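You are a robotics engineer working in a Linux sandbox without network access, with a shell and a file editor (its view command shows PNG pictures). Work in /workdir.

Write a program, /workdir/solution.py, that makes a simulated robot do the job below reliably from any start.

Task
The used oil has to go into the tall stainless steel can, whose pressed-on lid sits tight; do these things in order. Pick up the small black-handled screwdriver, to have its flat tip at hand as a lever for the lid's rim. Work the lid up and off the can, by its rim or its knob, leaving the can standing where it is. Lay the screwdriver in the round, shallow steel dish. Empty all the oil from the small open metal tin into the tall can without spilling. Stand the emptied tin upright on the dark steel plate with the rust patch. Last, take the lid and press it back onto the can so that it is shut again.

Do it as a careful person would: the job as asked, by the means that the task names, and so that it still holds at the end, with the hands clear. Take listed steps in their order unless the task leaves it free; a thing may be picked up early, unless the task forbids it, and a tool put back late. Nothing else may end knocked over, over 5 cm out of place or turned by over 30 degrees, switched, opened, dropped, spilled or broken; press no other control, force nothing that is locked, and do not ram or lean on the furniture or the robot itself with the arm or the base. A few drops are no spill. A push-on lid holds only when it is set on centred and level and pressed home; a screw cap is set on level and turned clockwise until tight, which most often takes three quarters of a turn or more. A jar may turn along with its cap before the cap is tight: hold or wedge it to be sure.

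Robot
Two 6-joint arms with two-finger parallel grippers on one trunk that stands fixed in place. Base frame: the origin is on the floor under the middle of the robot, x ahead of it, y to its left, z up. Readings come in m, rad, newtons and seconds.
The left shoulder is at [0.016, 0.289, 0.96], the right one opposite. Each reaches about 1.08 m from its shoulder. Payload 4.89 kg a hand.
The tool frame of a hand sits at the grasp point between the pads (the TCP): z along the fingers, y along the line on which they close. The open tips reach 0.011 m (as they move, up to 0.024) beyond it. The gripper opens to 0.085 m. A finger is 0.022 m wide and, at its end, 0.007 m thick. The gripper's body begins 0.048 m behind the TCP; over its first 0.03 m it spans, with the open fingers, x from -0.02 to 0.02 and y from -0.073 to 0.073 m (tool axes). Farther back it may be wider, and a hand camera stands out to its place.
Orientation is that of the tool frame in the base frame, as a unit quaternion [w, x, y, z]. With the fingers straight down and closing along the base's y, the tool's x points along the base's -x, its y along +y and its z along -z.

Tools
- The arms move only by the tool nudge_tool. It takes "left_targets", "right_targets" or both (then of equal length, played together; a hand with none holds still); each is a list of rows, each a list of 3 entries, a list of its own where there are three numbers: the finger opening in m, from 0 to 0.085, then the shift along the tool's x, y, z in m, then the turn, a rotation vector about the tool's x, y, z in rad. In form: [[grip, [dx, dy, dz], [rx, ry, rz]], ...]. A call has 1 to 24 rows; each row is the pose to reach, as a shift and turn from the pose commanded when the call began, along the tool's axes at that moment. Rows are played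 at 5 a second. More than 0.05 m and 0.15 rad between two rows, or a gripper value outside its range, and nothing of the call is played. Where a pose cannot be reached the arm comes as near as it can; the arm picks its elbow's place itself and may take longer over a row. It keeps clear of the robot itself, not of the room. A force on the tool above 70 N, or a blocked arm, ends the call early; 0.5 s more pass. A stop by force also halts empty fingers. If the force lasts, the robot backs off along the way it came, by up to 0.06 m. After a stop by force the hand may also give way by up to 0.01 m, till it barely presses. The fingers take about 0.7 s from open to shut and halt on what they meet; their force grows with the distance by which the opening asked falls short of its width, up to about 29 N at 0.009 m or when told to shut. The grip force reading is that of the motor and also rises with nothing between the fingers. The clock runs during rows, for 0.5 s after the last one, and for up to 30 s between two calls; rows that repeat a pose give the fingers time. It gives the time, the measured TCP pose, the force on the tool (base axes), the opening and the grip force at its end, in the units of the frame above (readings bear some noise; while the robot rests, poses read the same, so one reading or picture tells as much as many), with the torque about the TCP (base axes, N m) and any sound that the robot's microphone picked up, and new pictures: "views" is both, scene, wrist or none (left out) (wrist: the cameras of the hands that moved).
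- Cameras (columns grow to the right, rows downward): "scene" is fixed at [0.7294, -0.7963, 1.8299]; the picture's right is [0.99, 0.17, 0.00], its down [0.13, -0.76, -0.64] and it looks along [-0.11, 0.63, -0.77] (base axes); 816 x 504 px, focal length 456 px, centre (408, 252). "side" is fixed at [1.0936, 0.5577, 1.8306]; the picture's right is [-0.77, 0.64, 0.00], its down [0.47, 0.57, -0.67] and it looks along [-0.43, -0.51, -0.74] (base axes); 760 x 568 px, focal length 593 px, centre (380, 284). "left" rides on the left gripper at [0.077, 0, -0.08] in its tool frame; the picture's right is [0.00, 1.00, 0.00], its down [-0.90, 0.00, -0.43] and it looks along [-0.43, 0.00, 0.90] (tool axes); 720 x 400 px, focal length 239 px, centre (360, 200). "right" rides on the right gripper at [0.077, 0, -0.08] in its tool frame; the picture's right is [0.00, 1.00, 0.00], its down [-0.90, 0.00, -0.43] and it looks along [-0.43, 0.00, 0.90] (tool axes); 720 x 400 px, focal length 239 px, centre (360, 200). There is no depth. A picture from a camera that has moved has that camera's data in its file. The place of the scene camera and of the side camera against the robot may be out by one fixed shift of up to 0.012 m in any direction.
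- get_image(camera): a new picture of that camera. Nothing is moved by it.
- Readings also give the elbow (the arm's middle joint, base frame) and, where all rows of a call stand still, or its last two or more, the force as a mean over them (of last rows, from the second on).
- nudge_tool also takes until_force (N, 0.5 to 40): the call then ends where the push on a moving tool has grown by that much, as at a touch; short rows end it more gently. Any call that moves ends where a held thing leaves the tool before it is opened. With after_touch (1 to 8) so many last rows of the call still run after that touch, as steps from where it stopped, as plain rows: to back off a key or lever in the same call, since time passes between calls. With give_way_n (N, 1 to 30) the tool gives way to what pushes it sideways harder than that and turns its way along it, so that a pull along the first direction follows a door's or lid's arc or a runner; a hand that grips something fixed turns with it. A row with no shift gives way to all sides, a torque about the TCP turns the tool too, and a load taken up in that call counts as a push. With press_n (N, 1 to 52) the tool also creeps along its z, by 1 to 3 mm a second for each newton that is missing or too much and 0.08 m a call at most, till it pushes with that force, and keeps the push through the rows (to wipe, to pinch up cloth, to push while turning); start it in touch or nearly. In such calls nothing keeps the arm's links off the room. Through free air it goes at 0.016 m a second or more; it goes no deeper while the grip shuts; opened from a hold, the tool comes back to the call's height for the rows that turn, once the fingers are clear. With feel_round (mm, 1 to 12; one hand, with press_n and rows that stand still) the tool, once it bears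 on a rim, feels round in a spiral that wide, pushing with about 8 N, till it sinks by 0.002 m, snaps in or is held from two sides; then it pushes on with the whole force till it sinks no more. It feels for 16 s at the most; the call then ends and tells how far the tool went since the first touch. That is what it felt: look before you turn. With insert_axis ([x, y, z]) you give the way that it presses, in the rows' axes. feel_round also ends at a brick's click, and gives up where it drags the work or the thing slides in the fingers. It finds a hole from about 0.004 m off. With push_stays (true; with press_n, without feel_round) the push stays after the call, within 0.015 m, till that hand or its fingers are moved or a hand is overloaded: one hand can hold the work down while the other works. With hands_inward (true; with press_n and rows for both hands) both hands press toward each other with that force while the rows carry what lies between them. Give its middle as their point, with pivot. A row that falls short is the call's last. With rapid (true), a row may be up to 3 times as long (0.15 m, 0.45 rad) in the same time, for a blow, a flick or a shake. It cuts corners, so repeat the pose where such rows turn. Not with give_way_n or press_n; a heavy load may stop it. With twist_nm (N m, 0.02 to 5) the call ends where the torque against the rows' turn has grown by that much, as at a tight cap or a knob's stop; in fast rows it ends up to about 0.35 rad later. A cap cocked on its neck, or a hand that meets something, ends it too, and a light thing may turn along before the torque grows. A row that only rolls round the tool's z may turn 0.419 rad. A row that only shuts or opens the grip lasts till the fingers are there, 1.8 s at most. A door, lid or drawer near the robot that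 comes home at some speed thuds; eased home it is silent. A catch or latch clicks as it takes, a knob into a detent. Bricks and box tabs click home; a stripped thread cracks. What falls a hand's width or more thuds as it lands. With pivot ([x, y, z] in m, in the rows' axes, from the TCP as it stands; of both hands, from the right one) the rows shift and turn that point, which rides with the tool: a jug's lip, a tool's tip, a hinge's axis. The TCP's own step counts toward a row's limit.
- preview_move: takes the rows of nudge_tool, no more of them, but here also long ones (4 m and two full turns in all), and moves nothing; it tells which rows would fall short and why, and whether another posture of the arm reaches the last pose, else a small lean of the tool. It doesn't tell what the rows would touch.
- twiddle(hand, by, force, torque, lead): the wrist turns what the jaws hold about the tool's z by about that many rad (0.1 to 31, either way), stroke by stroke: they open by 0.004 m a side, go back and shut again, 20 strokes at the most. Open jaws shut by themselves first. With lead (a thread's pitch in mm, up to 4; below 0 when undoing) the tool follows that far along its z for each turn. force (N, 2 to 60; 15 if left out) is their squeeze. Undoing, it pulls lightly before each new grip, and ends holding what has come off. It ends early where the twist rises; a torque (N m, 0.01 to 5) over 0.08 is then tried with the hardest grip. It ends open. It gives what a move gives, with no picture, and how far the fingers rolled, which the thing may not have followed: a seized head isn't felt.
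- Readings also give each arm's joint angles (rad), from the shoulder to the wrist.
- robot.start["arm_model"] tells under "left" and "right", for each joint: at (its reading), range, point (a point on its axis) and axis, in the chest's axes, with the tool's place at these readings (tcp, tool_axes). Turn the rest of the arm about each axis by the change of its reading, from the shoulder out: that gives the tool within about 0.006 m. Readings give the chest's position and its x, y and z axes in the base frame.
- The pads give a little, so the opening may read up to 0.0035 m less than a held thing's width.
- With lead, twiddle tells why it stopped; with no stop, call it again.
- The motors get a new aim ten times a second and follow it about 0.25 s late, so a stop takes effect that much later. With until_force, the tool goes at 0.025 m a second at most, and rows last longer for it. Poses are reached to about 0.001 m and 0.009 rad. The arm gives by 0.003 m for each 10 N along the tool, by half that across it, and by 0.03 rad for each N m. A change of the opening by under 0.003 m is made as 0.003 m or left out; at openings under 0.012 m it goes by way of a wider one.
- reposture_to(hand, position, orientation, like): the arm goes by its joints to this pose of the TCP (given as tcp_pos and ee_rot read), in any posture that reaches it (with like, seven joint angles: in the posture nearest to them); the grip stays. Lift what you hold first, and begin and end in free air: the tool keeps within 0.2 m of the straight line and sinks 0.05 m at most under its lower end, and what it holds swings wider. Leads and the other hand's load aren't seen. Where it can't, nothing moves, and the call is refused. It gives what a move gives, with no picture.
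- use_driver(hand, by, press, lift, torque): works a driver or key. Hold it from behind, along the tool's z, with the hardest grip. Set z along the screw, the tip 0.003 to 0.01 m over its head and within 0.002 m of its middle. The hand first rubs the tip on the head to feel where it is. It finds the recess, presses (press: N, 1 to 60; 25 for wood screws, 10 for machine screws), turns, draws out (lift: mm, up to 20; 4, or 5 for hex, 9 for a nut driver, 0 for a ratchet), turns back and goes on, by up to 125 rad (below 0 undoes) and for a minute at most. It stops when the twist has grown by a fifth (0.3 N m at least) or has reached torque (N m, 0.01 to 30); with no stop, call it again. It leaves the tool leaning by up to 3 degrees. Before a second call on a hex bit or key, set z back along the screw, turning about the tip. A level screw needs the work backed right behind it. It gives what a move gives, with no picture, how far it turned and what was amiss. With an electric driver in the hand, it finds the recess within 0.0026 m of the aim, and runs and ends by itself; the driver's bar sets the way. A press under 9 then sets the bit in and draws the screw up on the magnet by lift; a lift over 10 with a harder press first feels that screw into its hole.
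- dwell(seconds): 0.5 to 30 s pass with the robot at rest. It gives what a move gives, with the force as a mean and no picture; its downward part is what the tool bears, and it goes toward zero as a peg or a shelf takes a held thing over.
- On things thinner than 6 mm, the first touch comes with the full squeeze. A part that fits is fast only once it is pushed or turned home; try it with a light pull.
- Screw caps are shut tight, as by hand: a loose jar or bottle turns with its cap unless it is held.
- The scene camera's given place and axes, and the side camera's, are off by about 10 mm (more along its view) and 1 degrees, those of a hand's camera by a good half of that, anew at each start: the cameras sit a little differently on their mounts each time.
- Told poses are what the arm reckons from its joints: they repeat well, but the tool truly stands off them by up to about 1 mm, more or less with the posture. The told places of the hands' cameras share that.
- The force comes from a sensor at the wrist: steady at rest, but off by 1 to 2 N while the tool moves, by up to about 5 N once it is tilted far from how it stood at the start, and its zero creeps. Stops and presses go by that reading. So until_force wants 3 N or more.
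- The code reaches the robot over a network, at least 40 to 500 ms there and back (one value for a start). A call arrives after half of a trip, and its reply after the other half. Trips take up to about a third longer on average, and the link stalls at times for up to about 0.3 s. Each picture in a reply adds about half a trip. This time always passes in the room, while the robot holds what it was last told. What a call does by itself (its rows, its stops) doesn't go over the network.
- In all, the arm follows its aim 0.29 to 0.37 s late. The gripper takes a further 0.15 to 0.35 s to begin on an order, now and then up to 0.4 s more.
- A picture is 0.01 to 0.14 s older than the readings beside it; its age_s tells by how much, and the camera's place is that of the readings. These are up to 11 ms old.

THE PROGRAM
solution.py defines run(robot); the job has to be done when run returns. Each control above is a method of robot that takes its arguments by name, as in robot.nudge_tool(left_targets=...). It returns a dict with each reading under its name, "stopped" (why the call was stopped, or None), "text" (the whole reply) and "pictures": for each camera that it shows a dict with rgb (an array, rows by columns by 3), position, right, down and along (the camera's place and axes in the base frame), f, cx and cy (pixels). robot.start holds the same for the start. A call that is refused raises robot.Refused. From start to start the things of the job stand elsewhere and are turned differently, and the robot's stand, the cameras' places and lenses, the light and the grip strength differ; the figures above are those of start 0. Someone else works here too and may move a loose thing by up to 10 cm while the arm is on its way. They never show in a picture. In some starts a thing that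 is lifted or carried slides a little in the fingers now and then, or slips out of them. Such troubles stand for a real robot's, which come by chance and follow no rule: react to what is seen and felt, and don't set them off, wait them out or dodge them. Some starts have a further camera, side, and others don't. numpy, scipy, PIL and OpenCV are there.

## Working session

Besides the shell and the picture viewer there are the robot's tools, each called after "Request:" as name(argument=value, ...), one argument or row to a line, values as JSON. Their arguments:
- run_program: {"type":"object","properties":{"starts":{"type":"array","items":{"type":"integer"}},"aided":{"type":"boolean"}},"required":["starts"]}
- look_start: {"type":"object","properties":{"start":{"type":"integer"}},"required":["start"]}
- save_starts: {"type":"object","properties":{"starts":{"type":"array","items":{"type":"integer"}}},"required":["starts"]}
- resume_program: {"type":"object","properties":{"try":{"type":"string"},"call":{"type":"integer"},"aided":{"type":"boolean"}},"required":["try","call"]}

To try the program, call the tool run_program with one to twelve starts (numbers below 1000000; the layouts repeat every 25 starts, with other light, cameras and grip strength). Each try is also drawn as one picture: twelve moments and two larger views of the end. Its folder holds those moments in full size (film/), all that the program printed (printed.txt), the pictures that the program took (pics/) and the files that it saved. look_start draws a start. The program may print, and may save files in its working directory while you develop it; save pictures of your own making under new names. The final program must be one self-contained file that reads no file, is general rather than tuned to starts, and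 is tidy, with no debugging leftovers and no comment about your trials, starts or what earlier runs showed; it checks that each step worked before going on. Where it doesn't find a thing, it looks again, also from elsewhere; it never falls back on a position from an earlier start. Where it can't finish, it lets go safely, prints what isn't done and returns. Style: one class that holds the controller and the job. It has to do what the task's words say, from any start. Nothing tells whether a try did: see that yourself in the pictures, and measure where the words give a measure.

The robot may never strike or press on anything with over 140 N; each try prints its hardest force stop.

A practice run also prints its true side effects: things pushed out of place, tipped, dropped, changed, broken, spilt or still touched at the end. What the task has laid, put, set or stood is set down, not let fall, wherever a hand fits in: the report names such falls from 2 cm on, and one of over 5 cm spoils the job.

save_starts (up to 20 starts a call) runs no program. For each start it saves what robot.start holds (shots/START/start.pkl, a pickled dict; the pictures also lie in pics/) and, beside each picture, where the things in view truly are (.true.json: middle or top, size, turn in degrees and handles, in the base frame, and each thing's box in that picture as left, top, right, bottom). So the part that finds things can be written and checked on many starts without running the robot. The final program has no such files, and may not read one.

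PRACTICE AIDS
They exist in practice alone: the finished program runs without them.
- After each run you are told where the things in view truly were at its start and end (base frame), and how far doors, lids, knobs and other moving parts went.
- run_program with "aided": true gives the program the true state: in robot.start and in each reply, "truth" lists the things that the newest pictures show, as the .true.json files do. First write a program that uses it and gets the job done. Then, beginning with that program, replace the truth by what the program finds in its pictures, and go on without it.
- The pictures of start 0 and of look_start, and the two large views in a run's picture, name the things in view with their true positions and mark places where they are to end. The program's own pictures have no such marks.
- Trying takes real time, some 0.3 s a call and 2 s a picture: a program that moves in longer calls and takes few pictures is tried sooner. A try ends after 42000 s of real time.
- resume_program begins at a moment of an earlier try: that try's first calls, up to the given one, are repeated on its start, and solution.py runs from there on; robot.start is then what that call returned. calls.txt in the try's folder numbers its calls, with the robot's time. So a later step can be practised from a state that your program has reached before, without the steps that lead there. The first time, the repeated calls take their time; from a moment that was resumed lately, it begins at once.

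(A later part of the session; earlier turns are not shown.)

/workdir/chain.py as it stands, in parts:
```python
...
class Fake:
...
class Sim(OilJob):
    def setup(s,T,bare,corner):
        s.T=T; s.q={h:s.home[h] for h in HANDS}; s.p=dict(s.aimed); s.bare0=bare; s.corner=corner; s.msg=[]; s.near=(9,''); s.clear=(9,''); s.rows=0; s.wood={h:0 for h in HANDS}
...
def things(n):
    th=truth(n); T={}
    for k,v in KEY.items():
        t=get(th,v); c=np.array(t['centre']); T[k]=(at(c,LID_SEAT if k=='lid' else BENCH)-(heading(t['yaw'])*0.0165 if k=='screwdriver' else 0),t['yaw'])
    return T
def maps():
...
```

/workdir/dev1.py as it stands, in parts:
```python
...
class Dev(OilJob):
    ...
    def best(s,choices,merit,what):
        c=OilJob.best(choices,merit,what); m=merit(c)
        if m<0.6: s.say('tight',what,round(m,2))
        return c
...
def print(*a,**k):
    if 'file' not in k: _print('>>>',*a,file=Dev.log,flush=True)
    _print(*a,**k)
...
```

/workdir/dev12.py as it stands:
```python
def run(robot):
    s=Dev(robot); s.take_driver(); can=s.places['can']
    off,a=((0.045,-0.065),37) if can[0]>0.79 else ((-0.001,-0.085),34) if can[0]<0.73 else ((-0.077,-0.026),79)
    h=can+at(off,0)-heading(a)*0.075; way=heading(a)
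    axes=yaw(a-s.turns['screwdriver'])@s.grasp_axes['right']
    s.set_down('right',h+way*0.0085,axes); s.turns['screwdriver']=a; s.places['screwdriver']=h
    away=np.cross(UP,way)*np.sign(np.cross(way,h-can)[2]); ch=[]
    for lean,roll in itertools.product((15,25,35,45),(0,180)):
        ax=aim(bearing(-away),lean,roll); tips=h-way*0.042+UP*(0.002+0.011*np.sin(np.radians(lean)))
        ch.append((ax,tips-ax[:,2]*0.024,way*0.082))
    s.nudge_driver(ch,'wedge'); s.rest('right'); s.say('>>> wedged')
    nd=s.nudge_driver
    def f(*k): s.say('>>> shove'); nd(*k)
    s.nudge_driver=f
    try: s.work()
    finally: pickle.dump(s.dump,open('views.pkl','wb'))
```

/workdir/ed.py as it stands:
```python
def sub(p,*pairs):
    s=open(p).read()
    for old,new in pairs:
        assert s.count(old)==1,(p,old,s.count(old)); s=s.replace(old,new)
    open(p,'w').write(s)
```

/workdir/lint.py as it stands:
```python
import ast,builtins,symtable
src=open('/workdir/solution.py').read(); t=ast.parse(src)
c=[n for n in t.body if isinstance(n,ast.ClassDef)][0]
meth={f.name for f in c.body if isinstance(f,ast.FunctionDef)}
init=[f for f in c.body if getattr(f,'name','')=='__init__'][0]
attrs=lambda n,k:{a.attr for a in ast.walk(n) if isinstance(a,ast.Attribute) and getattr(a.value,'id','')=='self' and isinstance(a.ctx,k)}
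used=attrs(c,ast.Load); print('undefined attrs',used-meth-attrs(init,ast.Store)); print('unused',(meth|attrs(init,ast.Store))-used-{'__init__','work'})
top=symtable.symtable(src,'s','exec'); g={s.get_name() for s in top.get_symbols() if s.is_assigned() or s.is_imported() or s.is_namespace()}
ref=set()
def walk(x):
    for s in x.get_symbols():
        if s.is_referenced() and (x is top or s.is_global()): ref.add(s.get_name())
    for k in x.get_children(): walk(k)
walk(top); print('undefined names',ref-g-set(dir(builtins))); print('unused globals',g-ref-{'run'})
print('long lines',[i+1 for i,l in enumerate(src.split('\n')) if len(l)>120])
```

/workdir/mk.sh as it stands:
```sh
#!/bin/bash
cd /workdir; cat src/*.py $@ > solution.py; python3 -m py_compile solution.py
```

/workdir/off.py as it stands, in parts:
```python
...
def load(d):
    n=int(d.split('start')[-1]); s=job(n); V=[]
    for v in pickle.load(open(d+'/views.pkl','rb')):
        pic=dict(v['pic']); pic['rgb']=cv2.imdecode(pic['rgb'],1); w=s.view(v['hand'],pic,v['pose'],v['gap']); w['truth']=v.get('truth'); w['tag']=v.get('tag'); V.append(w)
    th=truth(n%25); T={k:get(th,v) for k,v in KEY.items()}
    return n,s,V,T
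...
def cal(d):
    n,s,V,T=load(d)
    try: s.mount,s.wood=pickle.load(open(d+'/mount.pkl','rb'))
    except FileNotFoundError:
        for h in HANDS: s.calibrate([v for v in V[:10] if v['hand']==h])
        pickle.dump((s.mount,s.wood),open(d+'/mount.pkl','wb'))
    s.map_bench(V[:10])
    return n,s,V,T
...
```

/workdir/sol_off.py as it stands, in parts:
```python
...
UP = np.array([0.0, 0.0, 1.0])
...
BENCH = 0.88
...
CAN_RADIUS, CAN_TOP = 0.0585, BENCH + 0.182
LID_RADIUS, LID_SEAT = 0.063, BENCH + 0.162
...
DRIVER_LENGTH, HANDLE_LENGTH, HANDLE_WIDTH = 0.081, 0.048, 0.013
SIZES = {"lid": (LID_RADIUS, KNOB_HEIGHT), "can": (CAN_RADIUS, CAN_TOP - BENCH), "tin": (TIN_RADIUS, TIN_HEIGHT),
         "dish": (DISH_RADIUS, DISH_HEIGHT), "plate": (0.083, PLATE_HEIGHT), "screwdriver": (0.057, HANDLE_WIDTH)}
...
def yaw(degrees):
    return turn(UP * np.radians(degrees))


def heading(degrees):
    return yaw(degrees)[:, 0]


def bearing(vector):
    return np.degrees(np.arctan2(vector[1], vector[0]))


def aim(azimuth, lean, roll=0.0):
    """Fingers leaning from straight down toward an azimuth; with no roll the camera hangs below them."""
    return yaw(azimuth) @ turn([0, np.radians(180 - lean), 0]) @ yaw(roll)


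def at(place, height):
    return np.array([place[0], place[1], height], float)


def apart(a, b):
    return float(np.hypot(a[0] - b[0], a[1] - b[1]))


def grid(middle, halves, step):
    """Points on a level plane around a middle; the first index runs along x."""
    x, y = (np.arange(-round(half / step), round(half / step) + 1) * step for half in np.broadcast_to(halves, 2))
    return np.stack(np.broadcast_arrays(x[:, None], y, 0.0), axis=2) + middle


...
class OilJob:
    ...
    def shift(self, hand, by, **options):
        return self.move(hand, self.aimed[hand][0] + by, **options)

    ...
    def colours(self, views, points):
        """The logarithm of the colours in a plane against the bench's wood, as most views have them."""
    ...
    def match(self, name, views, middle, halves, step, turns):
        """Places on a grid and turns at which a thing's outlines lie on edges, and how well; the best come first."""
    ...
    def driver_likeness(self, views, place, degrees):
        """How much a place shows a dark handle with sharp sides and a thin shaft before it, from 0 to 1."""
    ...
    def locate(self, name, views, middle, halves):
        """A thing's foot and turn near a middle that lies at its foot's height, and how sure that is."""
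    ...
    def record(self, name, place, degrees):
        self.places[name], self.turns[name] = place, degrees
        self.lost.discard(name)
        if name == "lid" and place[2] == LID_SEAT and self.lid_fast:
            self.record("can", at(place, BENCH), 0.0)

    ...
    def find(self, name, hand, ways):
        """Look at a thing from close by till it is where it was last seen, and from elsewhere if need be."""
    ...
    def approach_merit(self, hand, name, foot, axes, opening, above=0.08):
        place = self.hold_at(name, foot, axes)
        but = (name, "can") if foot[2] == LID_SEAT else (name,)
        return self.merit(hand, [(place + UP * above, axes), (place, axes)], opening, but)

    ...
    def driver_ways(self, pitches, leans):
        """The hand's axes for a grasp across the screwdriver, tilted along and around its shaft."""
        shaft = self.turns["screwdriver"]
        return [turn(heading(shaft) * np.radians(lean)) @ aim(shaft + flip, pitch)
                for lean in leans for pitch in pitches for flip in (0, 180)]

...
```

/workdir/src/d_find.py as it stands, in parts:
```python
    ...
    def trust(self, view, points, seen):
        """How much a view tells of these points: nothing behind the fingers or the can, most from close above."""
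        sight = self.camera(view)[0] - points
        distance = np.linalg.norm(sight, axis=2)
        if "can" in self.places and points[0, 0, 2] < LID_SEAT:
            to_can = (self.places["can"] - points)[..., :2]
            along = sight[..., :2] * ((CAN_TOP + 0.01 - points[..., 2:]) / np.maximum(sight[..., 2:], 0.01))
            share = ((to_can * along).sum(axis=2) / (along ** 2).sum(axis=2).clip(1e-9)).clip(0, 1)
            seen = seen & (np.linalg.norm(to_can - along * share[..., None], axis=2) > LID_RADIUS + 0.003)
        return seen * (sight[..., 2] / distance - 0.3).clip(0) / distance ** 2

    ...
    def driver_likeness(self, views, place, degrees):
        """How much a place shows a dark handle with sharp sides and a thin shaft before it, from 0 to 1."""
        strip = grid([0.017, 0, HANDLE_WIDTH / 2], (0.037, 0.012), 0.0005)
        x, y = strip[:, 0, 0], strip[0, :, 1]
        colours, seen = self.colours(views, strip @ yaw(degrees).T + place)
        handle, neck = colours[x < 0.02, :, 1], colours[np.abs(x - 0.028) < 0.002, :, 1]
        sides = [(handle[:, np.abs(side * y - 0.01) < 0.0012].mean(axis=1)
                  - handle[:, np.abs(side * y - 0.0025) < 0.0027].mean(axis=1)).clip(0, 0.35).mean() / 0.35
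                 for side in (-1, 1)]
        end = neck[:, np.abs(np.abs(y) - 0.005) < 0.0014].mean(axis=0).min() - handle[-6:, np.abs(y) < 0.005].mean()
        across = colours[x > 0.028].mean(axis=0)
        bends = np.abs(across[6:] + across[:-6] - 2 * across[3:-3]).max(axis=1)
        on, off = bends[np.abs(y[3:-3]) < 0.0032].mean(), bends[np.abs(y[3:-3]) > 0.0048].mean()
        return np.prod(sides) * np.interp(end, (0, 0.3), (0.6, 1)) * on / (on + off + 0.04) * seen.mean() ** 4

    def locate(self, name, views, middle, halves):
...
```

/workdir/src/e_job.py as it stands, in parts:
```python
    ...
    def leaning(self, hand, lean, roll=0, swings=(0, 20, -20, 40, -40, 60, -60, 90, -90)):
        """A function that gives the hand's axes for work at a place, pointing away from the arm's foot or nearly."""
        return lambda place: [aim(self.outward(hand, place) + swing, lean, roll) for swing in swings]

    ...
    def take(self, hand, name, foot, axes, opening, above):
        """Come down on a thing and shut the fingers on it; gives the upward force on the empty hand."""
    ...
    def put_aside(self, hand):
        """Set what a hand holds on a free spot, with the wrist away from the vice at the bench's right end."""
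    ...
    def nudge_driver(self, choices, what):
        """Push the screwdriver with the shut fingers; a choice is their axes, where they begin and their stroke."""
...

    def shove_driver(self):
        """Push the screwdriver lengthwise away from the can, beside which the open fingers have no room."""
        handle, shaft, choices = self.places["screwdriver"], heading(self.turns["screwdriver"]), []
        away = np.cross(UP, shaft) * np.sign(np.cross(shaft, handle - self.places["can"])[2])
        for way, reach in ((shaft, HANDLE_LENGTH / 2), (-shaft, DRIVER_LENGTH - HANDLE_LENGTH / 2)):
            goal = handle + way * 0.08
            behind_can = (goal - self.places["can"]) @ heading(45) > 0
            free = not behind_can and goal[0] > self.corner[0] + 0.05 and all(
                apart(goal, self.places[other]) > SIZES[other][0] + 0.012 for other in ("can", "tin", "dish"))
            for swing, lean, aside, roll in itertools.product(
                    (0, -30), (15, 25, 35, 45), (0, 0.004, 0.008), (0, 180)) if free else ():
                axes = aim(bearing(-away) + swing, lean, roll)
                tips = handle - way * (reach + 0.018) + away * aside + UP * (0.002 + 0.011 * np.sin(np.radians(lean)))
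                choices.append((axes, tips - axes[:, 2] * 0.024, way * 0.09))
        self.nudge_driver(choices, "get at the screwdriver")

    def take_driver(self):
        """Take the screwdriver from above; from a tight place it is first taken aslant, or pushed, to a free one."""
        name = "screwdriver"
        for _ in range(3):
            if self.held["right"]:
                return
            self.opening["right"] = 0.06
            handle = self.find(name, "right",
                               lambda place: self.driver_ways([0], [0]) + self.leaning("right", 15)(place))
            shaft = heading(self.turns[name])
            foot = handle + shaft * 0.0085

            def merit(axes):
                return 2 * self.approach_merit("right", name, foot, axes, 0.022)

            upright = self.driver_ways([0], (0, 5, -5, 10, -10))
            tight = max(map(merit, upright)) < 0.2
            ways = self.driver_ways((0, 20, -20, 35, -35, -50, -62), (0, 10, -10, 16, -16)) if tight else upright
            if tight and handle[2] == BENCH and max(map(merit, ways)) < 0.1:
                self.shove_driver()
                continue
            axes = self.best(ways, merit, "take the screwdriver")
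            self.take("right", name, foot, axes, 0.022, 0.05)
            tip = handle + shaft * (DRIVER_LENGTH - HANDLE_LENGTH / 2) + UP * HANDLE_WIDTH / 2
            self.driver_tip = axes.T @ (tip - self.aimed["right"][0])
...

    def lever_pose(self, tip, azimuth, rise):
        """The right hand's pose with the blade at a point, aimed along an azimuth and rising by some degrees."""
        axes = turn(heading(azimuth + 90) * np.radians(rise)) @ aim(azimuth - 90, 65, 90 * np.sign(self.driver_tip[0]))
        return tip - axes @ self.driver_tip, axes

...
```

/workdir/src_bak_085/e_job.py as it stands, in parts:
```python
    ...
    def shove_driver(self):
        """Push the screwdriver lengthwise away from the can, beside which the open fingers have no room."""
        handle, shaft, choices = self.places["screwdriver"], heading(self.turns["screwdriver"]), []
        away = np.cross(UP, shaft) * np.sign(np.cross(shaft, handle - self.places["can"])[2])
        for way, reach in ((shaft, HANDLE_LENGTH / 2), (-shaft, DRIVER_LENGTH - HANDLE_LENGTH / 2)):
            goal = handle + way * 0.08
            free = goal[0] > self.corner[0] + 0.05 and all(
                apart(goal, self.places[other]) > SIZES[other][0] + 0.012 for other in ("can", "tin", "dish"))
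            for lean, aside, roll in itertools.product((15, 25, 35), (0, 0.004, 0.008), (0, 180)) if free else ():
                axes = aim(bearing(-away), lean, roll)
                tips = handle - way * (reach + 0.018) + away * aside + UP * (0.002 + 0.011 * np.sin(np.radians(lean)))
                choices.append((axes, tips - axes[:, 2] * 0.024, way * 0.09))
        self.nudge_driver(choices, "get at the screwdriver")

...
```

```bash
cd /workdir && for n in 9 16 19; do echo "== $n"; sed -n '/wedged/,$p' runs/089_start$n/log.txt | cut -c1-210 | grep -v "^left\|^right\|^time\|^chest\|^[0-9.]* time_s" | head -$((n==9?24:11)); done; python3 - <<'E'
import pickle,cv2,numpy as np
ims=[]
for n in (16,19,9):
    V=pickle.load(open(f'runs/089_start{n}/views.pkl','rb'))
    ims.append(np.hstack([cv2.imdecode(V[i]['pic']['rgb'],1)[...,::-1][:330,120:600] for i in (11,12,13)]))
cv2.imwrite('v/a.png',np.vstack(ims))
E
```

```text
== 9
103.0 >>> wedged
108.2 see 11 screwdriver [ 0.8401 -0.048   0.88  ] 36.0 score 0.19 err [1.3 1. ] -1
113.8 see 12 screwdriver [ 0.8404 -0.0477  0.88  ] 37.0 score 0.27 err [1.5 1.3] 0
113.8 >>> shove
130.8 see 13 screwdriver [ 0.8417 -0.0467  0.88  ] 37.0 score 0.29 err [2.9 2.2] 0
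136.8 see 14 screwdriver [ 0.8391 -0.0486  0.88  ] 36.0 score 0.21 err [0.3 0.4] -1
141.7 see 15 screwdriver [ 0.84   -0.0477  0.88  ] 36.0 score 0.16 err [1.2 1.2] -1
148.2 see 16 screwdriver [ 0.8381 -0.0497  0.88  ] 215.0 score 0.00 err [-0.7 -0.8] 178
154.2 see 17 screwdriver [ 0.8406 -0.0474  0.88  ] 36.0 score 0.30 err [1.8 1.5] -1
154.2 >>> shove
171.8 see 18 screwdriver [ 0.8411 -0.0477  0.88  ] 37.0 score 0.43 err [2.2 1.3] 0
177.5 see 19 screwdriver [ 0.84   -0.0478  0.88  ] 36.0 score 0.24 err [1.2 1.1] -1
177.5 >>> shove
>>> Trouble with picking up the screwdriver: there is no room to take the screwdriver well.
196.5   ERR the right hand did not get where it was sent {'right': (array([ 0.48, -0.42,  1.22]), array([ 0.872, -0.047,  1.132]), array([ 0.08,  1.13,  0.02,  1.14,  0.78, -1.59]))}
>>> The right hand is not clear: the right hand did not get where it was sent.
201.7 see 20 screwdriver [ 0.8413 -0.0467  0.88  ] 37.0 score 0.29 err [2.5 2.2] 0
207.7 see 21 screwdriver [ 0.8391 -0.0486  0.88  ] 37.0 score 0.17 err [0.3 0.3] 0
212.8 see 22 screwdriver [ 0.839  -0.0486  0.88  ] 36.0 score 0.17 err [0.2 0.3] -1
219.3 see 23 screwdriver [ 0.8374 -0.0504  0.88  ] 215.0 score 0.00 err [-1.5 -1.5] 178
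225.3 see 24 screwdriver [ 0.8402 -0.0481  0.88  ] 36.0 score 0.33 err [1.4 0.8] -1
225.3 >>> shove
243.1 see 25 screwdriver [ 0.8414 -0.0468  0.88  ] 36.0 score 0.29 err [2.6 2.1] -1
248.9 see 26 screwdriver [ 0.8401 -0.0476  0.88  ] 37.0 score 0.27 err [1.3 1.4] 0
== 16
95.2 >>> wedged
100.3 see 11 screwdriver [ 0.7159 -0.0094  0.88  ] 32.0 score 0.16 err [1.7 1.6] -1
105.3 see 12 screwdriver [ 0.7142 -0.0107  0.88  ] 35.0 score 0.13 err [0.  0.2] 2
110.6 see 13 screwdriver [ 0.7139 -0.0115  0.88  ] 214.0 score 0.03 err [-0.2 -0.5] -179
116.3 see 14 screwdriver [ 0.7146 -0.0099  0.88  ] 34.0 score 0.15 err [0.4 1.1] 1
>>> Trouble with picking up the screwdriver: the screwdriver is not to be seen.
154.2 see 24 screwdriver [ 0.7138 -0.011   0.88  ] 35.0 score 0.11 err [-0.4 -0. ] 2
165.2 see 25 screwdriver [ 0.7137 -0.0106  0.88  ] 35.0 score 0.12 err [-0.5  0.4] 2
171.1 see 26 screwdriver [ 0.7138 -0.0109  0.88  ] 35.0 score 0.13 err [-0.3  0.1] 2
176.1 see 27 screwdriver [ 0.714  -0.0112  0.88  ] 213.0 score 0.04 err [-0.2 -0.2] -180
181.5 see 28 screwdriver [ 0.7147 -0.0103  0.88  ] 35.0 score 0.13 err [0.5 0.7] 2
== 19
104.6 >>> wedged
109.8 see 11 screwdriver [0.6772 0.0037 0.88  ] 78.0 score 0.16 err [0.3 0.9] -1
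115.0 see 12 screwdriver [0.6771 0.0037 0.88  ] 78.0 score 0.17 err [0.2 0.9] -1
121.7 see 13 screwdriver [0.677  0.0046 0.88  ] 78.0 score 0.19 err [0.1 1.8] -1
127.8 see 14 screwdriver [0.6772 0.0058 0.88  ] 80.0 score 0.08 err [0.3 3. ] 1
>>> Trouble with picking up the screwdriver: the screwdriver is not to be seen.
170.1 see 24 screwdriver [0.6766 0.0035 0.88  ] 80.0 score 0.14 err [-0.3  0.7] 1
182.4 see 25 screwdriver [0.6771 0.0035 0.88  ] 79.0 score 0.17 err [0.3 0.7] 0
187.4 see 26 screwdriver [0.6773 0.0038 0.88  ] 78.0 score 0.17 err [0.4 1. ] -1
194.0 see 27 screwdriver [0.6769 0.0044 0.88  ] 78.0 score 0.20 err [0.  1.6] -1
200.2 see 28 screwdriver [0.6769 0.0038 0.88  ] 81.0 score 0.12 err [0.1 1. ] 2
```

View /workdir/v/a.png

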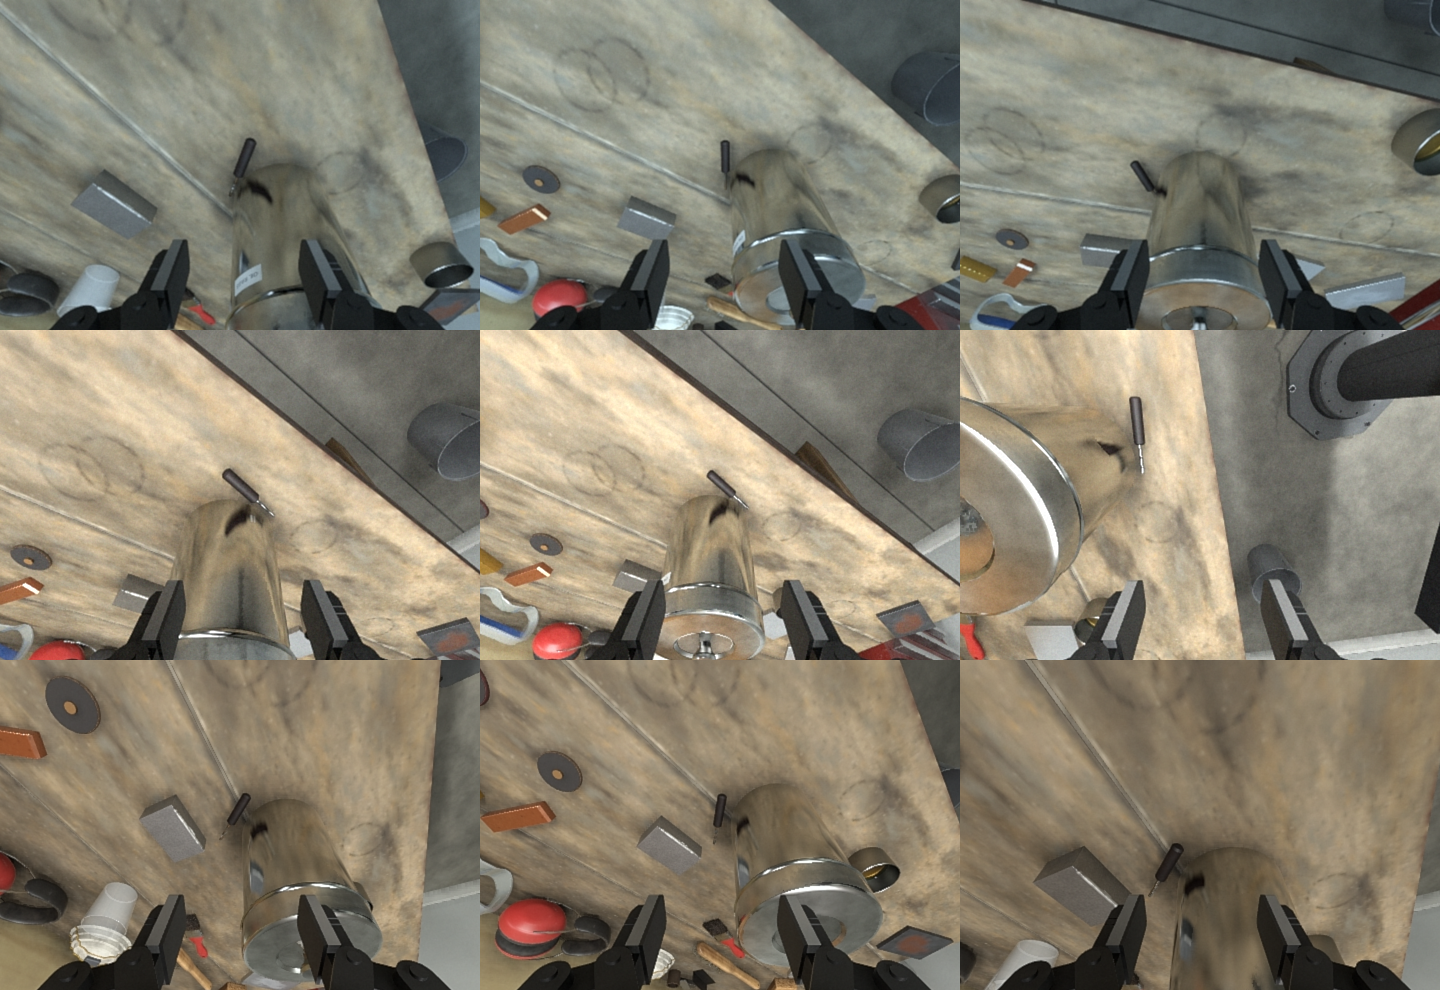

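```bash
cd /workdir && python3 - <<'E'
import sys; sys.path.insert(0,'/workdir')
from ed import sub
sub('/workdir/src/e_job.py',
('''            for swing, lean, aside, roll in itertools.product(
                    (0, -30), (15, 25, 35, 45), (0, 0.004, 0.008), (0, 180)) if free else ():
                axes = aim(bearing(-away) + swing, lean, roll)
''','''            for lean, aside, roll in itertools.product((15, 25, 35), (0, 0.004, 0.008), (0, 180)) if free else ():
                axes = aim(bearing(-away), lean, roll)
'''))
E
cat > near.py <<'E'
from off import *
for n in (16,19,9):
    d=f'runs/089_start{n}'; _,s,V,T=cal(d)
    s.places['can']=at(T['can']['centre'],BENCH)
    for i in (11,12,13,14):
        v=V[i]; t=v['truth']['screwdriver']; h=at(np.array(t['centre'])-heading(t['yaw'])*0.0165,BENCH)
        p,a,sc=s.locate('screwdriver',[v],h,0.13)
        strip=grid([0.017,0,HANDLE_WIDTH/2],(0.037,0.012),0.0005)@yaw(a).T+p
        seen=s.colours([v],strip)[1]
        print(n,i,'score %.2f'%sc,'fit %.2f'%s.match('screwdriver',[v],p,0.004,0.0005,[a])[0][2],'like %.2f'%s.driver_likeness([v],p,a),'seen %.2f'%seen.mean(),((p-h)[:2]*1e3).round(1),round((a-t['yaw']+180)%360-180))
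E
python3 near.py; ls runs/*/views.pkl | wc -l
```

```text
16 11 score 0.14 fit 0.58 like 0.24 seen 0.74 [-0.2  0.6] 0
16 12 score 0.14 fit 0.65 like 0.21 seen 0.74 [-0.3  0.1] 1
16 13 score 0.03 fit 0.44 like 0.07 seen 0.97 [-0.2 -0.4] -180
16 14 score 0.14 fit 0.62 like 0.23 seen 0.73 [0.6 0.9] 1
19 11 score 0.17 fit 0.63 like 0.27 seen 0.77 [0.1 0.4] -1
19 12 score 0.18 fit 0.71 like 0.26 seen 0.77 [0.2 1. ] -1
19 13 score 0.22 fit 0.76 like 0.30 seen 0.77 [0.1 1.8] -1
19 14 score 0.10 fit 0.68 like 0.15 seen 0.73 [0.4 3.2] 1
9 11 score 0.19 fit 0.49 like 0.38 seen 1.00 [1.3 1. ] -1
9 12 score 0.27 fit 0.50 like 0.53 seen 0.99 [1.5 1.2] 0
9 13 score 0.28 fit 0.56 like 0.51 seen 0.93 [2.9 2.1] 0
9 14 score 0.21 fit 0.46 like 0.45 seen 0.99 [0.3 0.3] -1
89
```

```bash
cd /workdir && python3 - <<'E'
import sys; sys.path.insert(0,'/workdir')
from ed import sub
sub('/workdir/src/d_find.py',
('''            seen = seen & (np.linalg.norm(to_can - along * share[..., None], axis=2) > LID_RADIUS + 0.003)
''','''            seen = seen & (np.linalg.norm(to_can - along * share[..., None], axis=2) > CAN_RADIUS + 0.008 * share)
'''))
E
python3 near.py; cat > near2.py <<'E'
from off import *
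import os
D=sorted(d[:-10] for d in glob.glob('runs/0[3-8]*/views.pkl') if os.path.exists(d[:-9]+'mount.pkl'))[int(sys.argv[1])::2]
for d in D:
    try: n,s,V,T=cal(d)
    except Exception: continue
    if len(V)<11: continue
    s.places['can']=at(T['can']['centre'],BENCH)
    for i,v in enumerate(V):
        if i<10 or not v['truth'] or 'screwdriver' not in v['truth'] or v['hand'] not in s.wood: continue
        if not(v['tag'] and v['tag'][0] in('screwdriver','dish')): continue
        t=v['truth']['screwdriver']; h=at(np.array(t['centre'])-heading(t['yaw'])*0.0165,BENCH)
        if 'can' in v['truth']: s.places['can']=at(v['truth']['can']['centre'],BENCH)
        p,a,sc=s.locate('screwdriver',[v],s.places['can']+[0,-0.05,0],0.13)
        print('true' if apart(p,h)<0.006 else 'false','%.2f'%sc,'r %.3f'%apart(p,s.places['can']),d[5:],i,flush=True)
E
(timeout 500 python3 near2.py 0 >/tmp/a1 & timeout 500 python3 near2.py 1 >/tmp/a2 & wait); cat /tmp/a1 /tmp/a2 | grep -c false; cat /tmp/a1 /tmp/a2 | grep false | sort -rk2 | head -5;  cat /tmp/a1 /tmp/a2 | grep true | sort -k4 | head -12
```

```text
16 11 score 0.14 fit 0.52 like 0.27 seen 0.93 [-0.2  0.5] -1
16 12 score 0.17 fit 0.54 like 0.31 seen 0.91 [0.  0.3] 1
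16 13 score 0.04 fit 0.63 like 0.06 seen 0.71 [ 0.3 -0.1] 2
16 14 score 0.15 fit 0.58 like 0.26 seen 0.91 [0.5 1. ] 0
19 11 score 0.20 fit 0.59 like 0.34 seen 0.95 [0.4 0.6] 0
19 12 score 0.28 fit 0.67 like 0.42 seen 0.94 [-0.   0.8] -1
19 13 score 0.33 fit 0.72 like 0.46 seen 0.95 [0.3 1.8] 0
19 14 score 0.22 fit 0.63 like 0.35 seen 0.90 [0.6 3.2] 1
9 11 score 0.19 fit 0.49 like 0.39 seen 1.00 [1.3 1. ] -1
9 12 score 0.27 fit 0.50 like 0.55 seen 1.00 [1.5 1.2] 0
9 13 score 0.29 fit 0.56 like 0.52 seen 0.94 [2.9 2.1] 0
9 14 score 0.21 fit 0.46 like 0.46 seen 1.00 [0.2 0.3] -1
403
false 0.12 r 0.218 041_start47 10
false 0.09 r 0.170 035_start18 13
false 0.08 r 0.133 045_start55 14
false 0.06 r 0.135 046_start63 93
false 0.06 r 0.135 046_start63 89
true 0.33 r 0.071 031_start7 15
true 0.04 r 0.071 031_start7 16
true 0.19 r 0.078 089_start9 11
true 0.27 r 0.078 089_start9 12
true 0.29 r 0.078 089_start9 13
true 0.21 r 0.078 089_start9 14
true 0.16 r 0.078 089_start9 15
true 0.01 r 0.078 089_start9 16
true 0.31 r 0.078 089_start9 17
true 0.28 r 0.078 089_start9 20
true 0.29 r 0.078 089_start9 25
true 0.27 r 0.078 089_start9 26
```

```bash
cd /workdir && python3 - <<'E'
import sys; sys.path.insert(0,'/workdir')
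from ed import sub
sub('/workdir/src/d_find.py',
('> CAN_RADIUS + 0.008 * share)','> LID_RADIUS + 0.003)'),
('''        """How much a place shows a dark handle with sharp sides and a thin shaft before it, from 0 to 1."""
''','''        """How much a place shows a dark handle with sharp sides and a thin shaft; in the can's shade less will do."""
'''),
('''        return np.prod(sides) * np.interp(end, (0, 0.3), (0.6, 1)) * on / (on + off + 0.04) * seen.mean() ** 4
''','''        likeness = np.prod(sides) * np.interp(end, (0, 0.3), (0.6, 1)) * on / (on + off + 0.04) * seen.mean() ** 4
        return likeness * (2 if "can" in self.places and apart(place, self.places["can"]) < 0.095 else 1)
'''))
E
python3 near.py | cut -c1-18 | tr '\n' ';'; (timeout 500 python3 near2.py 0 >/tmp/a1 & timeout 500 python3 near2.py 1 >/tmp/a2 & wait); cat /tmp/a1 /tmp/a2 | grep -c false; cat /tmp/a1 /tmp/a2 | grep false | sort -rk2 | head -5; cat /tmp/a1 /tmp/a2 | awk '$1=="false" && $4<0.1' | sort -rk2 | head -3; ./mk.sh && python3 lint.py && ./mk.sh dev1.py dev12.py
```

```text
16 11 score 0.29 f;16 12 score 0.27 f;16 13 score 0.06 f;16 14 score 0.28 f;19 11 score 0.34 f;19 12 score 0.37 f;19 13 score 0.45 f;19 14 score 0.21 f;9 11 score 0.38 fi;9 12 score 0.53 fi;9 13 score 0.56 fi;9 14 score 0.41 fi;403
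false 0.12 r 0.218 041_start47 10
false 0.09 r 0.170 035_start18 13
false 0.08 r 0.218 039_start22 10
false 0.08 r 0.133 045_start55 14
false 0.06 r 0.135 046_start63 93
false 0.01 r 0.098 039_start21 12
false 0.01 r 0.094 035_start7 16
false 0.00 r 0.099 035_start21 11
undefined attrs set()
unused set()
undefined names set()
unused globals set()
long lines []
```

Request:
run_program(
  starts=[16,19],
  aided=true,
)

```text
start 16: the program ran to its end; ended at 303 s after 129 calls; force stops 0; side effects: none; picture: runs/090_start16/film.png
truly, at the start (base frame, m): small screwdriver middle [0.684, -0.093, 0.886], turned 41.0 degrees; stainless rag can middle [0.72, 0.07, 0.971], turned 97.0 degrees; steel parts dish middle [0.728, -0.388, 0.901], turned -32.0 degrees; open oil tin middle [0.587, 0.318, 0.901], turned 152.0 degrees; rusty steel plate middle [0.609, 0.523, 0.885], turned 51.0 degrees; rag can lid middle [0.72, 0.07, 1.064], turned 97.0 degrees
truly, at the end (base frame, m): small screwdriver middle [0.716, -0.006, 0.886], turned 32.0 degrees; stainless rag can middle [0.72, 0.07, 0.971], turned 97.0 degrees; steel parts dish middle [0.728, -0.388, 0.901], turned -32.0 degrees; open oil tin middle [0.587, 0.318, 0.901], turned 152.0 degrees; rusty steel plate middle [0.609, 0.523, 0.885], turned 51.0 degrees; rag can lid middle [0.72, 0.07, 1.064], turned 97.0 degrees; aluminium workpiece middle [0.53, -0.765, 1.023], turned -90.0 degrees; vice jaw middle [0.518, -0.762, 0.955], slid to -0.0004 (shut -0.036, open 0.07)
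truly, parts that move: vice jaw slides from -36 (shut) to 70 (open) mm: -0.4 at the start, -0.4 to -0.4 on the way, -0.4 at the end; lamp lower arm turns from -10 (shut) to 14 (open) degrees: -0 at the start, -0 to -0 on the way, -0 at the end; vice handle turns from 0 (shut) to 360 (open) degrees: -39.4 at the start, -39.4 to -39.4 on the way, -39.4 at the end
Trouble with picking up the screwdriver: the right hand did not get where it was sent.
Trouble with picking up the screwdriver: there is no safe way to get at the screwdriver.
Trouble with picking up the screwdriver: the right hand did not get where it was sent.
Trouble with picking up the screwdriver: the right hand did not get where it was sent.
Trouble with picking up the screwdriver: the right hand did not get where it was sent.
Trouble with picking up the screwdriver: there is no safe way to get at the screwdriver.
Trouble with picking up the screwdriver: the right hand did not get where it was sent.
Trouble with picking up the screwdriver: the right hand did not get where it was sent.
Not done: picking up the screwdriver, taking the lid off, laying the screwdriver in the dish, pouring the oil, standing the tin on the plate, shutting the can.

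start 19: the program ran to its end; ended at 820 s after 391 calls; force stops 0; side effects: none; picture: runs/090_start19/film.png
truly, at the start (base frame, m): small screwdriver middle [0.701, -0.125, 0.886], turned -35.0 degrees; stainless rag can middle [0.751, 0.034, 0.971], turned 83.0 degrees; steel parts dish middle [0.776, -0.362, 0.901], turned 78.0 degrees; open oil tin middle [0.817, 0.271, 0.901], turned -15.0 degrees; rusty steel plate middle [0.731, 0.574, 0.885], turned 77.0 degrees; rag can lid middle [0.751, 0.034, 1.064], turned 83.0 degrees
truly, at the end (base frame, m): small screwdriver middle [0.685, 0.015, 0.886], turned 80.0 degrees; stainless rag can middle [0.751, 0.034, 0.971], turned 83.0 degrees; steel parts dish middle [0.776, -0.362, 0.901], turned 78.0 degrees; open oil tin middle [0.817, 0.271, 0.901], turned -15.0 degrees; rusty steel plate middle [0.731, 0.574, 0.885], turned 77.0 degrees; rag can lid middle [0.751, 0.034, 1.064], turned 83.0 degrees; aluminium workpiece middle [0.58, -0.715, 1.023], turned -90.0 degrees; vice jaw middle [0.568, -0.713, 0.955], slid to -0.0004 (shut -0.036, open 0.07); vice handle middle [0.474, -0.712, 0.933], turned to -39.4 degrees (shut 0.0, open 360.0); vice tommy bar middle [0.471, -0.67, 0.882], slid to -0.0 (shut 0.0, open 0.132)
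truly, parts that move: vice jaw slides from -36 (shut) to 70 (open) mm: -0.4 at the start, -0.4 to -0.4 on the way, -0.4 at the end; vice handle turns from 0 (shut) to 360 (open) degrees: -39.4 at the start, -39.4 to -39.4 on the way, -39.4 at the end; vice tommy bar slides from 0 (shut) to 132 (open) mm: -0 at the start, -0 to -0 on the way, -0 at the end; lamp lower arm turns from -10 (shut) to 14 (open) degrees: -0 at the start, -0 to -0 on the way, -0 at the end
Trouble with picking up the screwdriver: there is no room to take the screwdriver well.
Trouble with picking up the screwdriver: the screwdriver is not to be seen.
Trouble with picking up the screwdriver: the screwdriver is not to be seen.
Trouble with picking up the screwdriver: the screwdriver is not to be seen.
Trouble with picking up the screwdriver: the screwdriver is not to be seen.
Trouble with picking up the screwdriver: the screwdriver is not to be seen.
Trouble with picking up the screwdriver: the screwdriver is not to be seen.
Trouble with picking up the screwdriver: the screwdriver is not to be seen.
Not done: picking up the screwdriver, taking the lid off, laying the screwdriver in the dish, pouring the oil, standing the tin on the plate, shutting the can.
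```

```bash
cd /workdir; for n in 16 19; do echo "== $n"; sed -n '/wedged/,$p' runs/090_start$n/log.txt | cut -c1-210 | grep -v "^left\|^right\|^time\|^chest\|^[0-9.]* time_s" | head -16; done; sed -n 52,80p runs/090_start19/calls.txt | tr '\n' ';'; ls runs/090_start19/film
```

```text
== 16
96.2 >>> wedged
101.3 see 11 screwdriver [ 0.7117 -0.0113  0.88  ] 35.0 score 0.22 err [-0.5 -0.3] 2
106.6 see 12 screwdriver [ 0.7125 -0.0113  0.88  ] 35.0 score 0.24 err [ 0.3 -0.3] 2
106.6 >>> shove
106.6 tight get at the screwdriver 0.1
112.5   ERR the right hand did not get where it was sent {'right': (array([0.786, 0.014, 0.958]), array([ 0.741, -0.011,  1.17 ]), array([ 0.24,  0.99,  0.02,  0.88,  1.14, -1.59]))}
>>> Trouble with picking up the screwdriver: the right hand did not get where it was sent.
128.9 see 13 screwdriver [ 0.7119 -0.0111  0.88  ] 34.0 score 0.30 err [-0.3 -0.1] 1
128.9 >>> shove
128.9 tight get at the screwdriver 0.17
151.2 see 14 screwdriver [ 0.7044 -0.0132  0.88  ] 36.0 score 0.19 err [2.4 1.5] 4
156.7 see 15 screwdriver [ 0.7019 -0.0151  0.88  ] 33.0 score 0.32 err [-0.1 -0.4] 1
162.6 see 16 screwdriver [ 0.7017 -0.015   0.88  ] 33.0 score 0.23 err [-0.3 -0.3] 1
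162.6 >>> shove
>>> Trouble with picking up the screwdriver: there is no safe way to get at the screwdriver.
176.2 see 17 screwdriver [ 0.7037 -0.0139  0.88  ] 34.0 score 0.19 err [1.7 0.9] 2
== 19
105.3 >>> wedged
110.5 see 11 screwdriver [0.6783 0.0033 0.88  ] 79.0 score 0.31 err [0.5 0.5] 0
110.5 >>> shove
110.5 tight get at the screwdriver 0.37
130.6 see 12 screwdriver [0.6791 0.0048 0.88  ] 79.0 score 0.23 err [0.3 1. ] 0
136.2 see 13 screwdriver [0.6791 0.0045 0.88  ] 79.0 score 0.28 err [0.2 0.7] 0
136.2 >>> shove
136.2 tight get at the screwdriver 0.32
157.2 see 14 screwdriver [0.6796 0.006  0.88  ] 79.0 score 0.18 err [0.8 2.2] 0
164.2 see 15 screwdriver [0.6789 0.0046 0.88  ] 79.0 score 0.25 err [0.  0.8] 0
171.1 see 16 screwdriver [0.679  0.0039 0.88  ] 79.0 score 0.26 err [0.2 0.1] 0
171.1 >>> shove
171.1 tight get at the screwdriver 0.3
>>> Trouble with picking up the screwdriver: there is no room to take the screwdriver well.
202.4 see 17 screwdriver [ 0.6794 -0.0014  0.88  ] 79.0 score 0.17 err [-0.7 -1.1] -1
209.1 see 18 screwdriver [0.6795 0.001  0.88  ] 80.0 score 0.22 err [-0.6  1.2] 0
52 119.9 s nudge_tool;53 124.3 s nudge_tool;54 125.5 s nudge_tool;55 129.4 s nudge_tool;56 130.6 s dwell;57 130.8 s get_image;58 135.0 s nudge_tool;59 136.2 s dwell;60 136.4 s get_image;61 142.8 s nudge_tool;62 145.6 s nudge_tool;63 150.0 s nudge_tool;64 151.2 s nudge_tool;65 156.0 s nudge_tool;66 157.2 s dwell;67 157.4 s get_image;68 163.0 s nudge_tool;69 164.2 s dwell;70 164.4 s get_image;71 169.9 s nudge_tool;72 171.1 s dwell;73 171.3 s get_image;74 177.5 s nudge_tool;75 180.3 s nudge_tool;76 184.7 s nudge_tool;77 185.9 s nudge_tool;78 191.2 s nudge_tool;79 192.6 s nudge_tool;80 197.2 s nudge_tool;00_0s.png
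01_23s.png
02_67s.png
03_105s.png
04_143s.png
05_191s.png
06_243s.png
07_317s.png
08_401s.png
09_533s.png
10_663s.png
11_820s.png
```

```bash
cd /workdir && cat > tg2.py <<'E'
from chain import *
import collections
M=maps(); C=collections.Counter()
for k in range(int(sys.argv[1]),int(sys.argv[2])):
    g=np.random.default_rng(k); n=k%24; T=things(n); bare,corner=M[n]
    while 1:
        h=T['can'][0]+heading(g.uniform(190,330))*g.uniform(0.07,0.105); a=g.uniform(0,360)
        ends=[h+heading(a)*t for t in np.linspace(-0.024,0.057,9)]
        if min(apart(e,T['can'][0]) for e in ends)>0.065 and all(min(apart(e,T[o][0]) for e in ends)>SIZES[o][0]+0.01 for o in('tin','dish')) and h[0]>corner[0]+0.03: break
    s=Sim(Fake()); s.setup(T,bare,corner)
    for nm in T: s.record(nm,*T[nm])
    s.record('screwdriver',h,a); res='none'
    W=s.driver_ways((0,20,-20,35,-35,-50,-62),(0,10,-10,16,-16))
    for tag,off,yaws in (('plain',0.0085,(0,)),('rear',-0.012,(0,)),('yaw',0.0085,(15,-15)),('rear yaw',-0.012,(15,-15)),('front yaw',0.018,(0,15,-15)),('yaw25',0.0085,(25,-25)),('rear yaw25',-0.012,(25,-25))):
        if any(s.approach_merit('right','screwdriver',h+heading(a)*off,yaw(y)@w,0.022)>0.05 for y in yaws for w in W): res=tag; break
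    C[res]+=1
    if res!='plain': print(k,(h-T['can'][0])[:2].round(3),round(a),res,flush=True)
print(C)
E
(timeout 570 python3 tg2.py 0 24 > /tmp/a1 & timeout 570 python3 tg2.py 24 48 > /tmp/a2 & wait); cat /tmp/a1 /tmp/a2
```

```text
0 [ 0.013 -0.078] 15 rear yaw25
1 [ 0.049 -0.068] 198 rear yaw
3 [-0.073 -0.029] 288 front yaw
4 [ 0.069 -0.054] 351 none
5 [ 0.053 -0.083] 186 rear
9 [ 0.053 -0.06 ] 217 none
10 [ 0.028 -0.095] 153 rear
11 [ 0.01  -0.082] 184 front yaw
15 [ 0.029 -0.077] 165 rear
16 [-0.001 -0.085] 34 rear
17 [ 0.047 -0.059] 201 none
20 [-0.01  -0.084] 26 rear
22 [ 0.017 -0.084] 356 yaw
Counter({'plain': 11, 'rear': 5, 'none': 3, 'front yaw': 2, 'rear yaw25': 1, 'rear yaw': 1, 'yaw': 1})
25 [ 0.083 -0.051] 44 rear yaw
27 [ 0.025 -0.077] 44 rear
29 [-0.035 -0.076] 8 rear
31 [ 0.052 -0.05 ] 242 none
35 [-0.046 -0.072] 337 rear
36 [-0.069 -0.048] 322 rear
37 [ 0.03  -0.088] 25 rear
41 [ 0.078 -0.058] 45 rear yaw
42 [ 0.022 -0.07 ] 351 front yaw
43 [ 0.014 -0.07 ] 7 none
Counter({'plain': 14, 'rear': 5, 'rear yaw': 2, 'none': 2, 'front yaw': 1})
```

```bash
cd /workdir && python3 - <<'E'
import sys,re; sys.path.insert(0,'/workdir')
from ed import sub
p='/workdir/src/e_job.py'; s=open(p).read()
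a=s.index('    def shove_driver(self):'); b=s.index('    def lever_pose(')
s=s[:a]+'''    def shove_driver(self):
        """Push the screwdriver lengthwise away from the can, beside which the open fingers have no room."""
        handle, shaft, choices = self.places["screwdriver"], heading(self.turns["screwdriver"]), []
        away = np.cross(UP, shaft) * np.sign(np.cross(shaft, handle - self.places["can"])[2])
        goal = handle + shaft * 0.08
        behind_can = (goal - self.places["can"]) @ heading(45) > 0
        free = not behind_can and goal[0] > self.corner[0] + 0.05 and all(
            apart(goal, self.places[other]) > SIZES[other][0] + 0.012 for other in ("can", "tin", "dish"))
        for lean, aside, roll in itertools.product((15, 25, 35), (0, 0.004, 0.008), (0, 180)) if free else ():
            axes = aim(bearing(-away), lean, roll)
            tips = (handle - shaft * (HANDLE_LENGTH / 2 + 0.018) + away * aside
                    + UP * (0.002 + 0.011 * np.sin(np.radians(lean))))
            choices.append((axes, tips - axes[:, 2] * 0.024, shaft * 0.09))
        self.nudge_driver(choices, "get at the screwdriver")

    def take_driver(self):
        """Take the screwdriver from above.

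        From a tight place it is first brought to a free one: taken aslant or by its handle's end, or else pushed.
        """
        name = "screwdriver"
        for _ in range(3):
            if self.held["right"]:
                return
            self.opening["right"] = 0.06
            handle = self.find(name, "right",
                               lambda place: self.driver_ways([0], [0]) + self.leaning("right", 15)(place))
            shaft = heading(self.turns[name])
            feet = handle + shaft * 0.0085, handle - shaft * 0.012

            def merit(grasp):
                return 2 * self.approach_merit("right", name, *grasp, 0.022)

            grasps = [(feet[0], axes) for axes in self.driver_ways([0], (0, 5, -5, 10, -10))]
            tight = max(map(merit, grasps)) < 0.2
            if tight:
                ways = self.driver_ways((0, 20, -20, 35, -35, -50, -62), (0, 10, -10, 16, -16))
                grasps = list(itertools.product(feet, ways))
                if handle[2] == BENCH and max(map(merit, grasps)) < 0.1:
                    self.shove_driver()
                    continue
            foot, axes = self.best(grasps, merit, "take the screwdriver")
            self.take("right", name, foot, axes, 0.022, 0.05)
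            tip = handle + shaft * (DRIVER_LENGTH - HANDLE_LENGTH / 2) + UP * HANDLE_WIDTH / 2
            self.driver_tip = axes.T @ (tip - self.aimed["right"][0])
            self.driver_used = tight
            self.shift("right", UP * 0.05, step=0.015)
            if tight:
                self.put_aside("right")
        if not self.held["right"]:
            raise RuntimeError("there is no room to take the screwdriver well")

'''+s[b:]
open(p,'w').write(s)
E
./mk.sh && python3 lint.py; (timeout 500 python3 aside.py 0 24 > /tmp/a1 & timeout 500 python3 aside.py 24 48 > /tmp/a2 & wait); cat /tmp/a1 /tmp/a2 | grep -c " ok ";  cat /tmp/a1 /tmp/a2 | grep -v " ok " | cut -c1-110; cat /tmp/a1 /tmp/a2 | grep -E "off-path|UNREACH" | cut -c1-250; ./mk.sh dev1.py dev12.py
```

```text
undefined attrs set()
unused set()
undefined names set()
unused globals set()
long lines []
37
0 can [0.85 0.01] [ 0.013 -0.078] 15 edge 0.65 there is no safe way to get at the screwdriver [] []
4 can [0.71 0.24] [ 0.069 -0.054] 351 edge 0.55 there is no safe way to get at the screwdriver [] []
5 can [ 0.65 -0.09] [ 0.053 -0.083] 186 edge 0.55 there is no safe way to put the screwdriver down ['spot(0.97
9 can [0.8  0.02] [ 0.053 -0.06 ] 217 edge 0.60 there is no safe way to get at the screwdriver [] []
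22 can [ 0.82 -0.13] [ 0.017 -0.084] 356 edge 0.60 there is no safe way to get at the screwdriver [] []
25 can [0.69 0.02] [ 0.083 -0.051] 44 edge 0.55 there is no safe way to get at the screwdriver [] []
29 can [ 0.65 -0.09] [-0.035 -0.076] 8 edge 0.55 there is no safe way to get at the screwdriver ['spot(0.89 0.
31 can [ 0.74 -0.02] [ 0.052 -0.05 ] 242 edge 0.60 there is no safe way to get at the screwdriver [] []
41 can [ 0.77 -0.03] [ 0.078 -0.058] 45 edge 0.55 there is no safe way to get at the screwdriver [] []
42 can [0.76 0.04] [ 0.022 -0.07 ] 351 edge 0.55 there is no safe way to get at the screwdriver [] []
43 can [0.75 0.03] [ 0.014 -0.07 ] 7 edge 0.60 there is no safe way to get at the screwdriver [] []
5 can [ 0.65 -0.09] [ 0.053 -0.083] 186 edge 0.55 there is no safe way to put the screwdriver down ['spot(0.97 -0.18) lean 35 wrist [ 0.76 -0.27  1.05] [ 0.77 -0.4   1.05]'] ['off-path take right 9']
32 can [0.79 0.12] [-0.076 -0.048] 136 edge 0.55 ok ['spot(0.77 -0.06) lean 62 wrist [ 0.72 -0.29  1.05] [ 0.72 -0.41  1.05]'] ['off-path set_down right 21']
```

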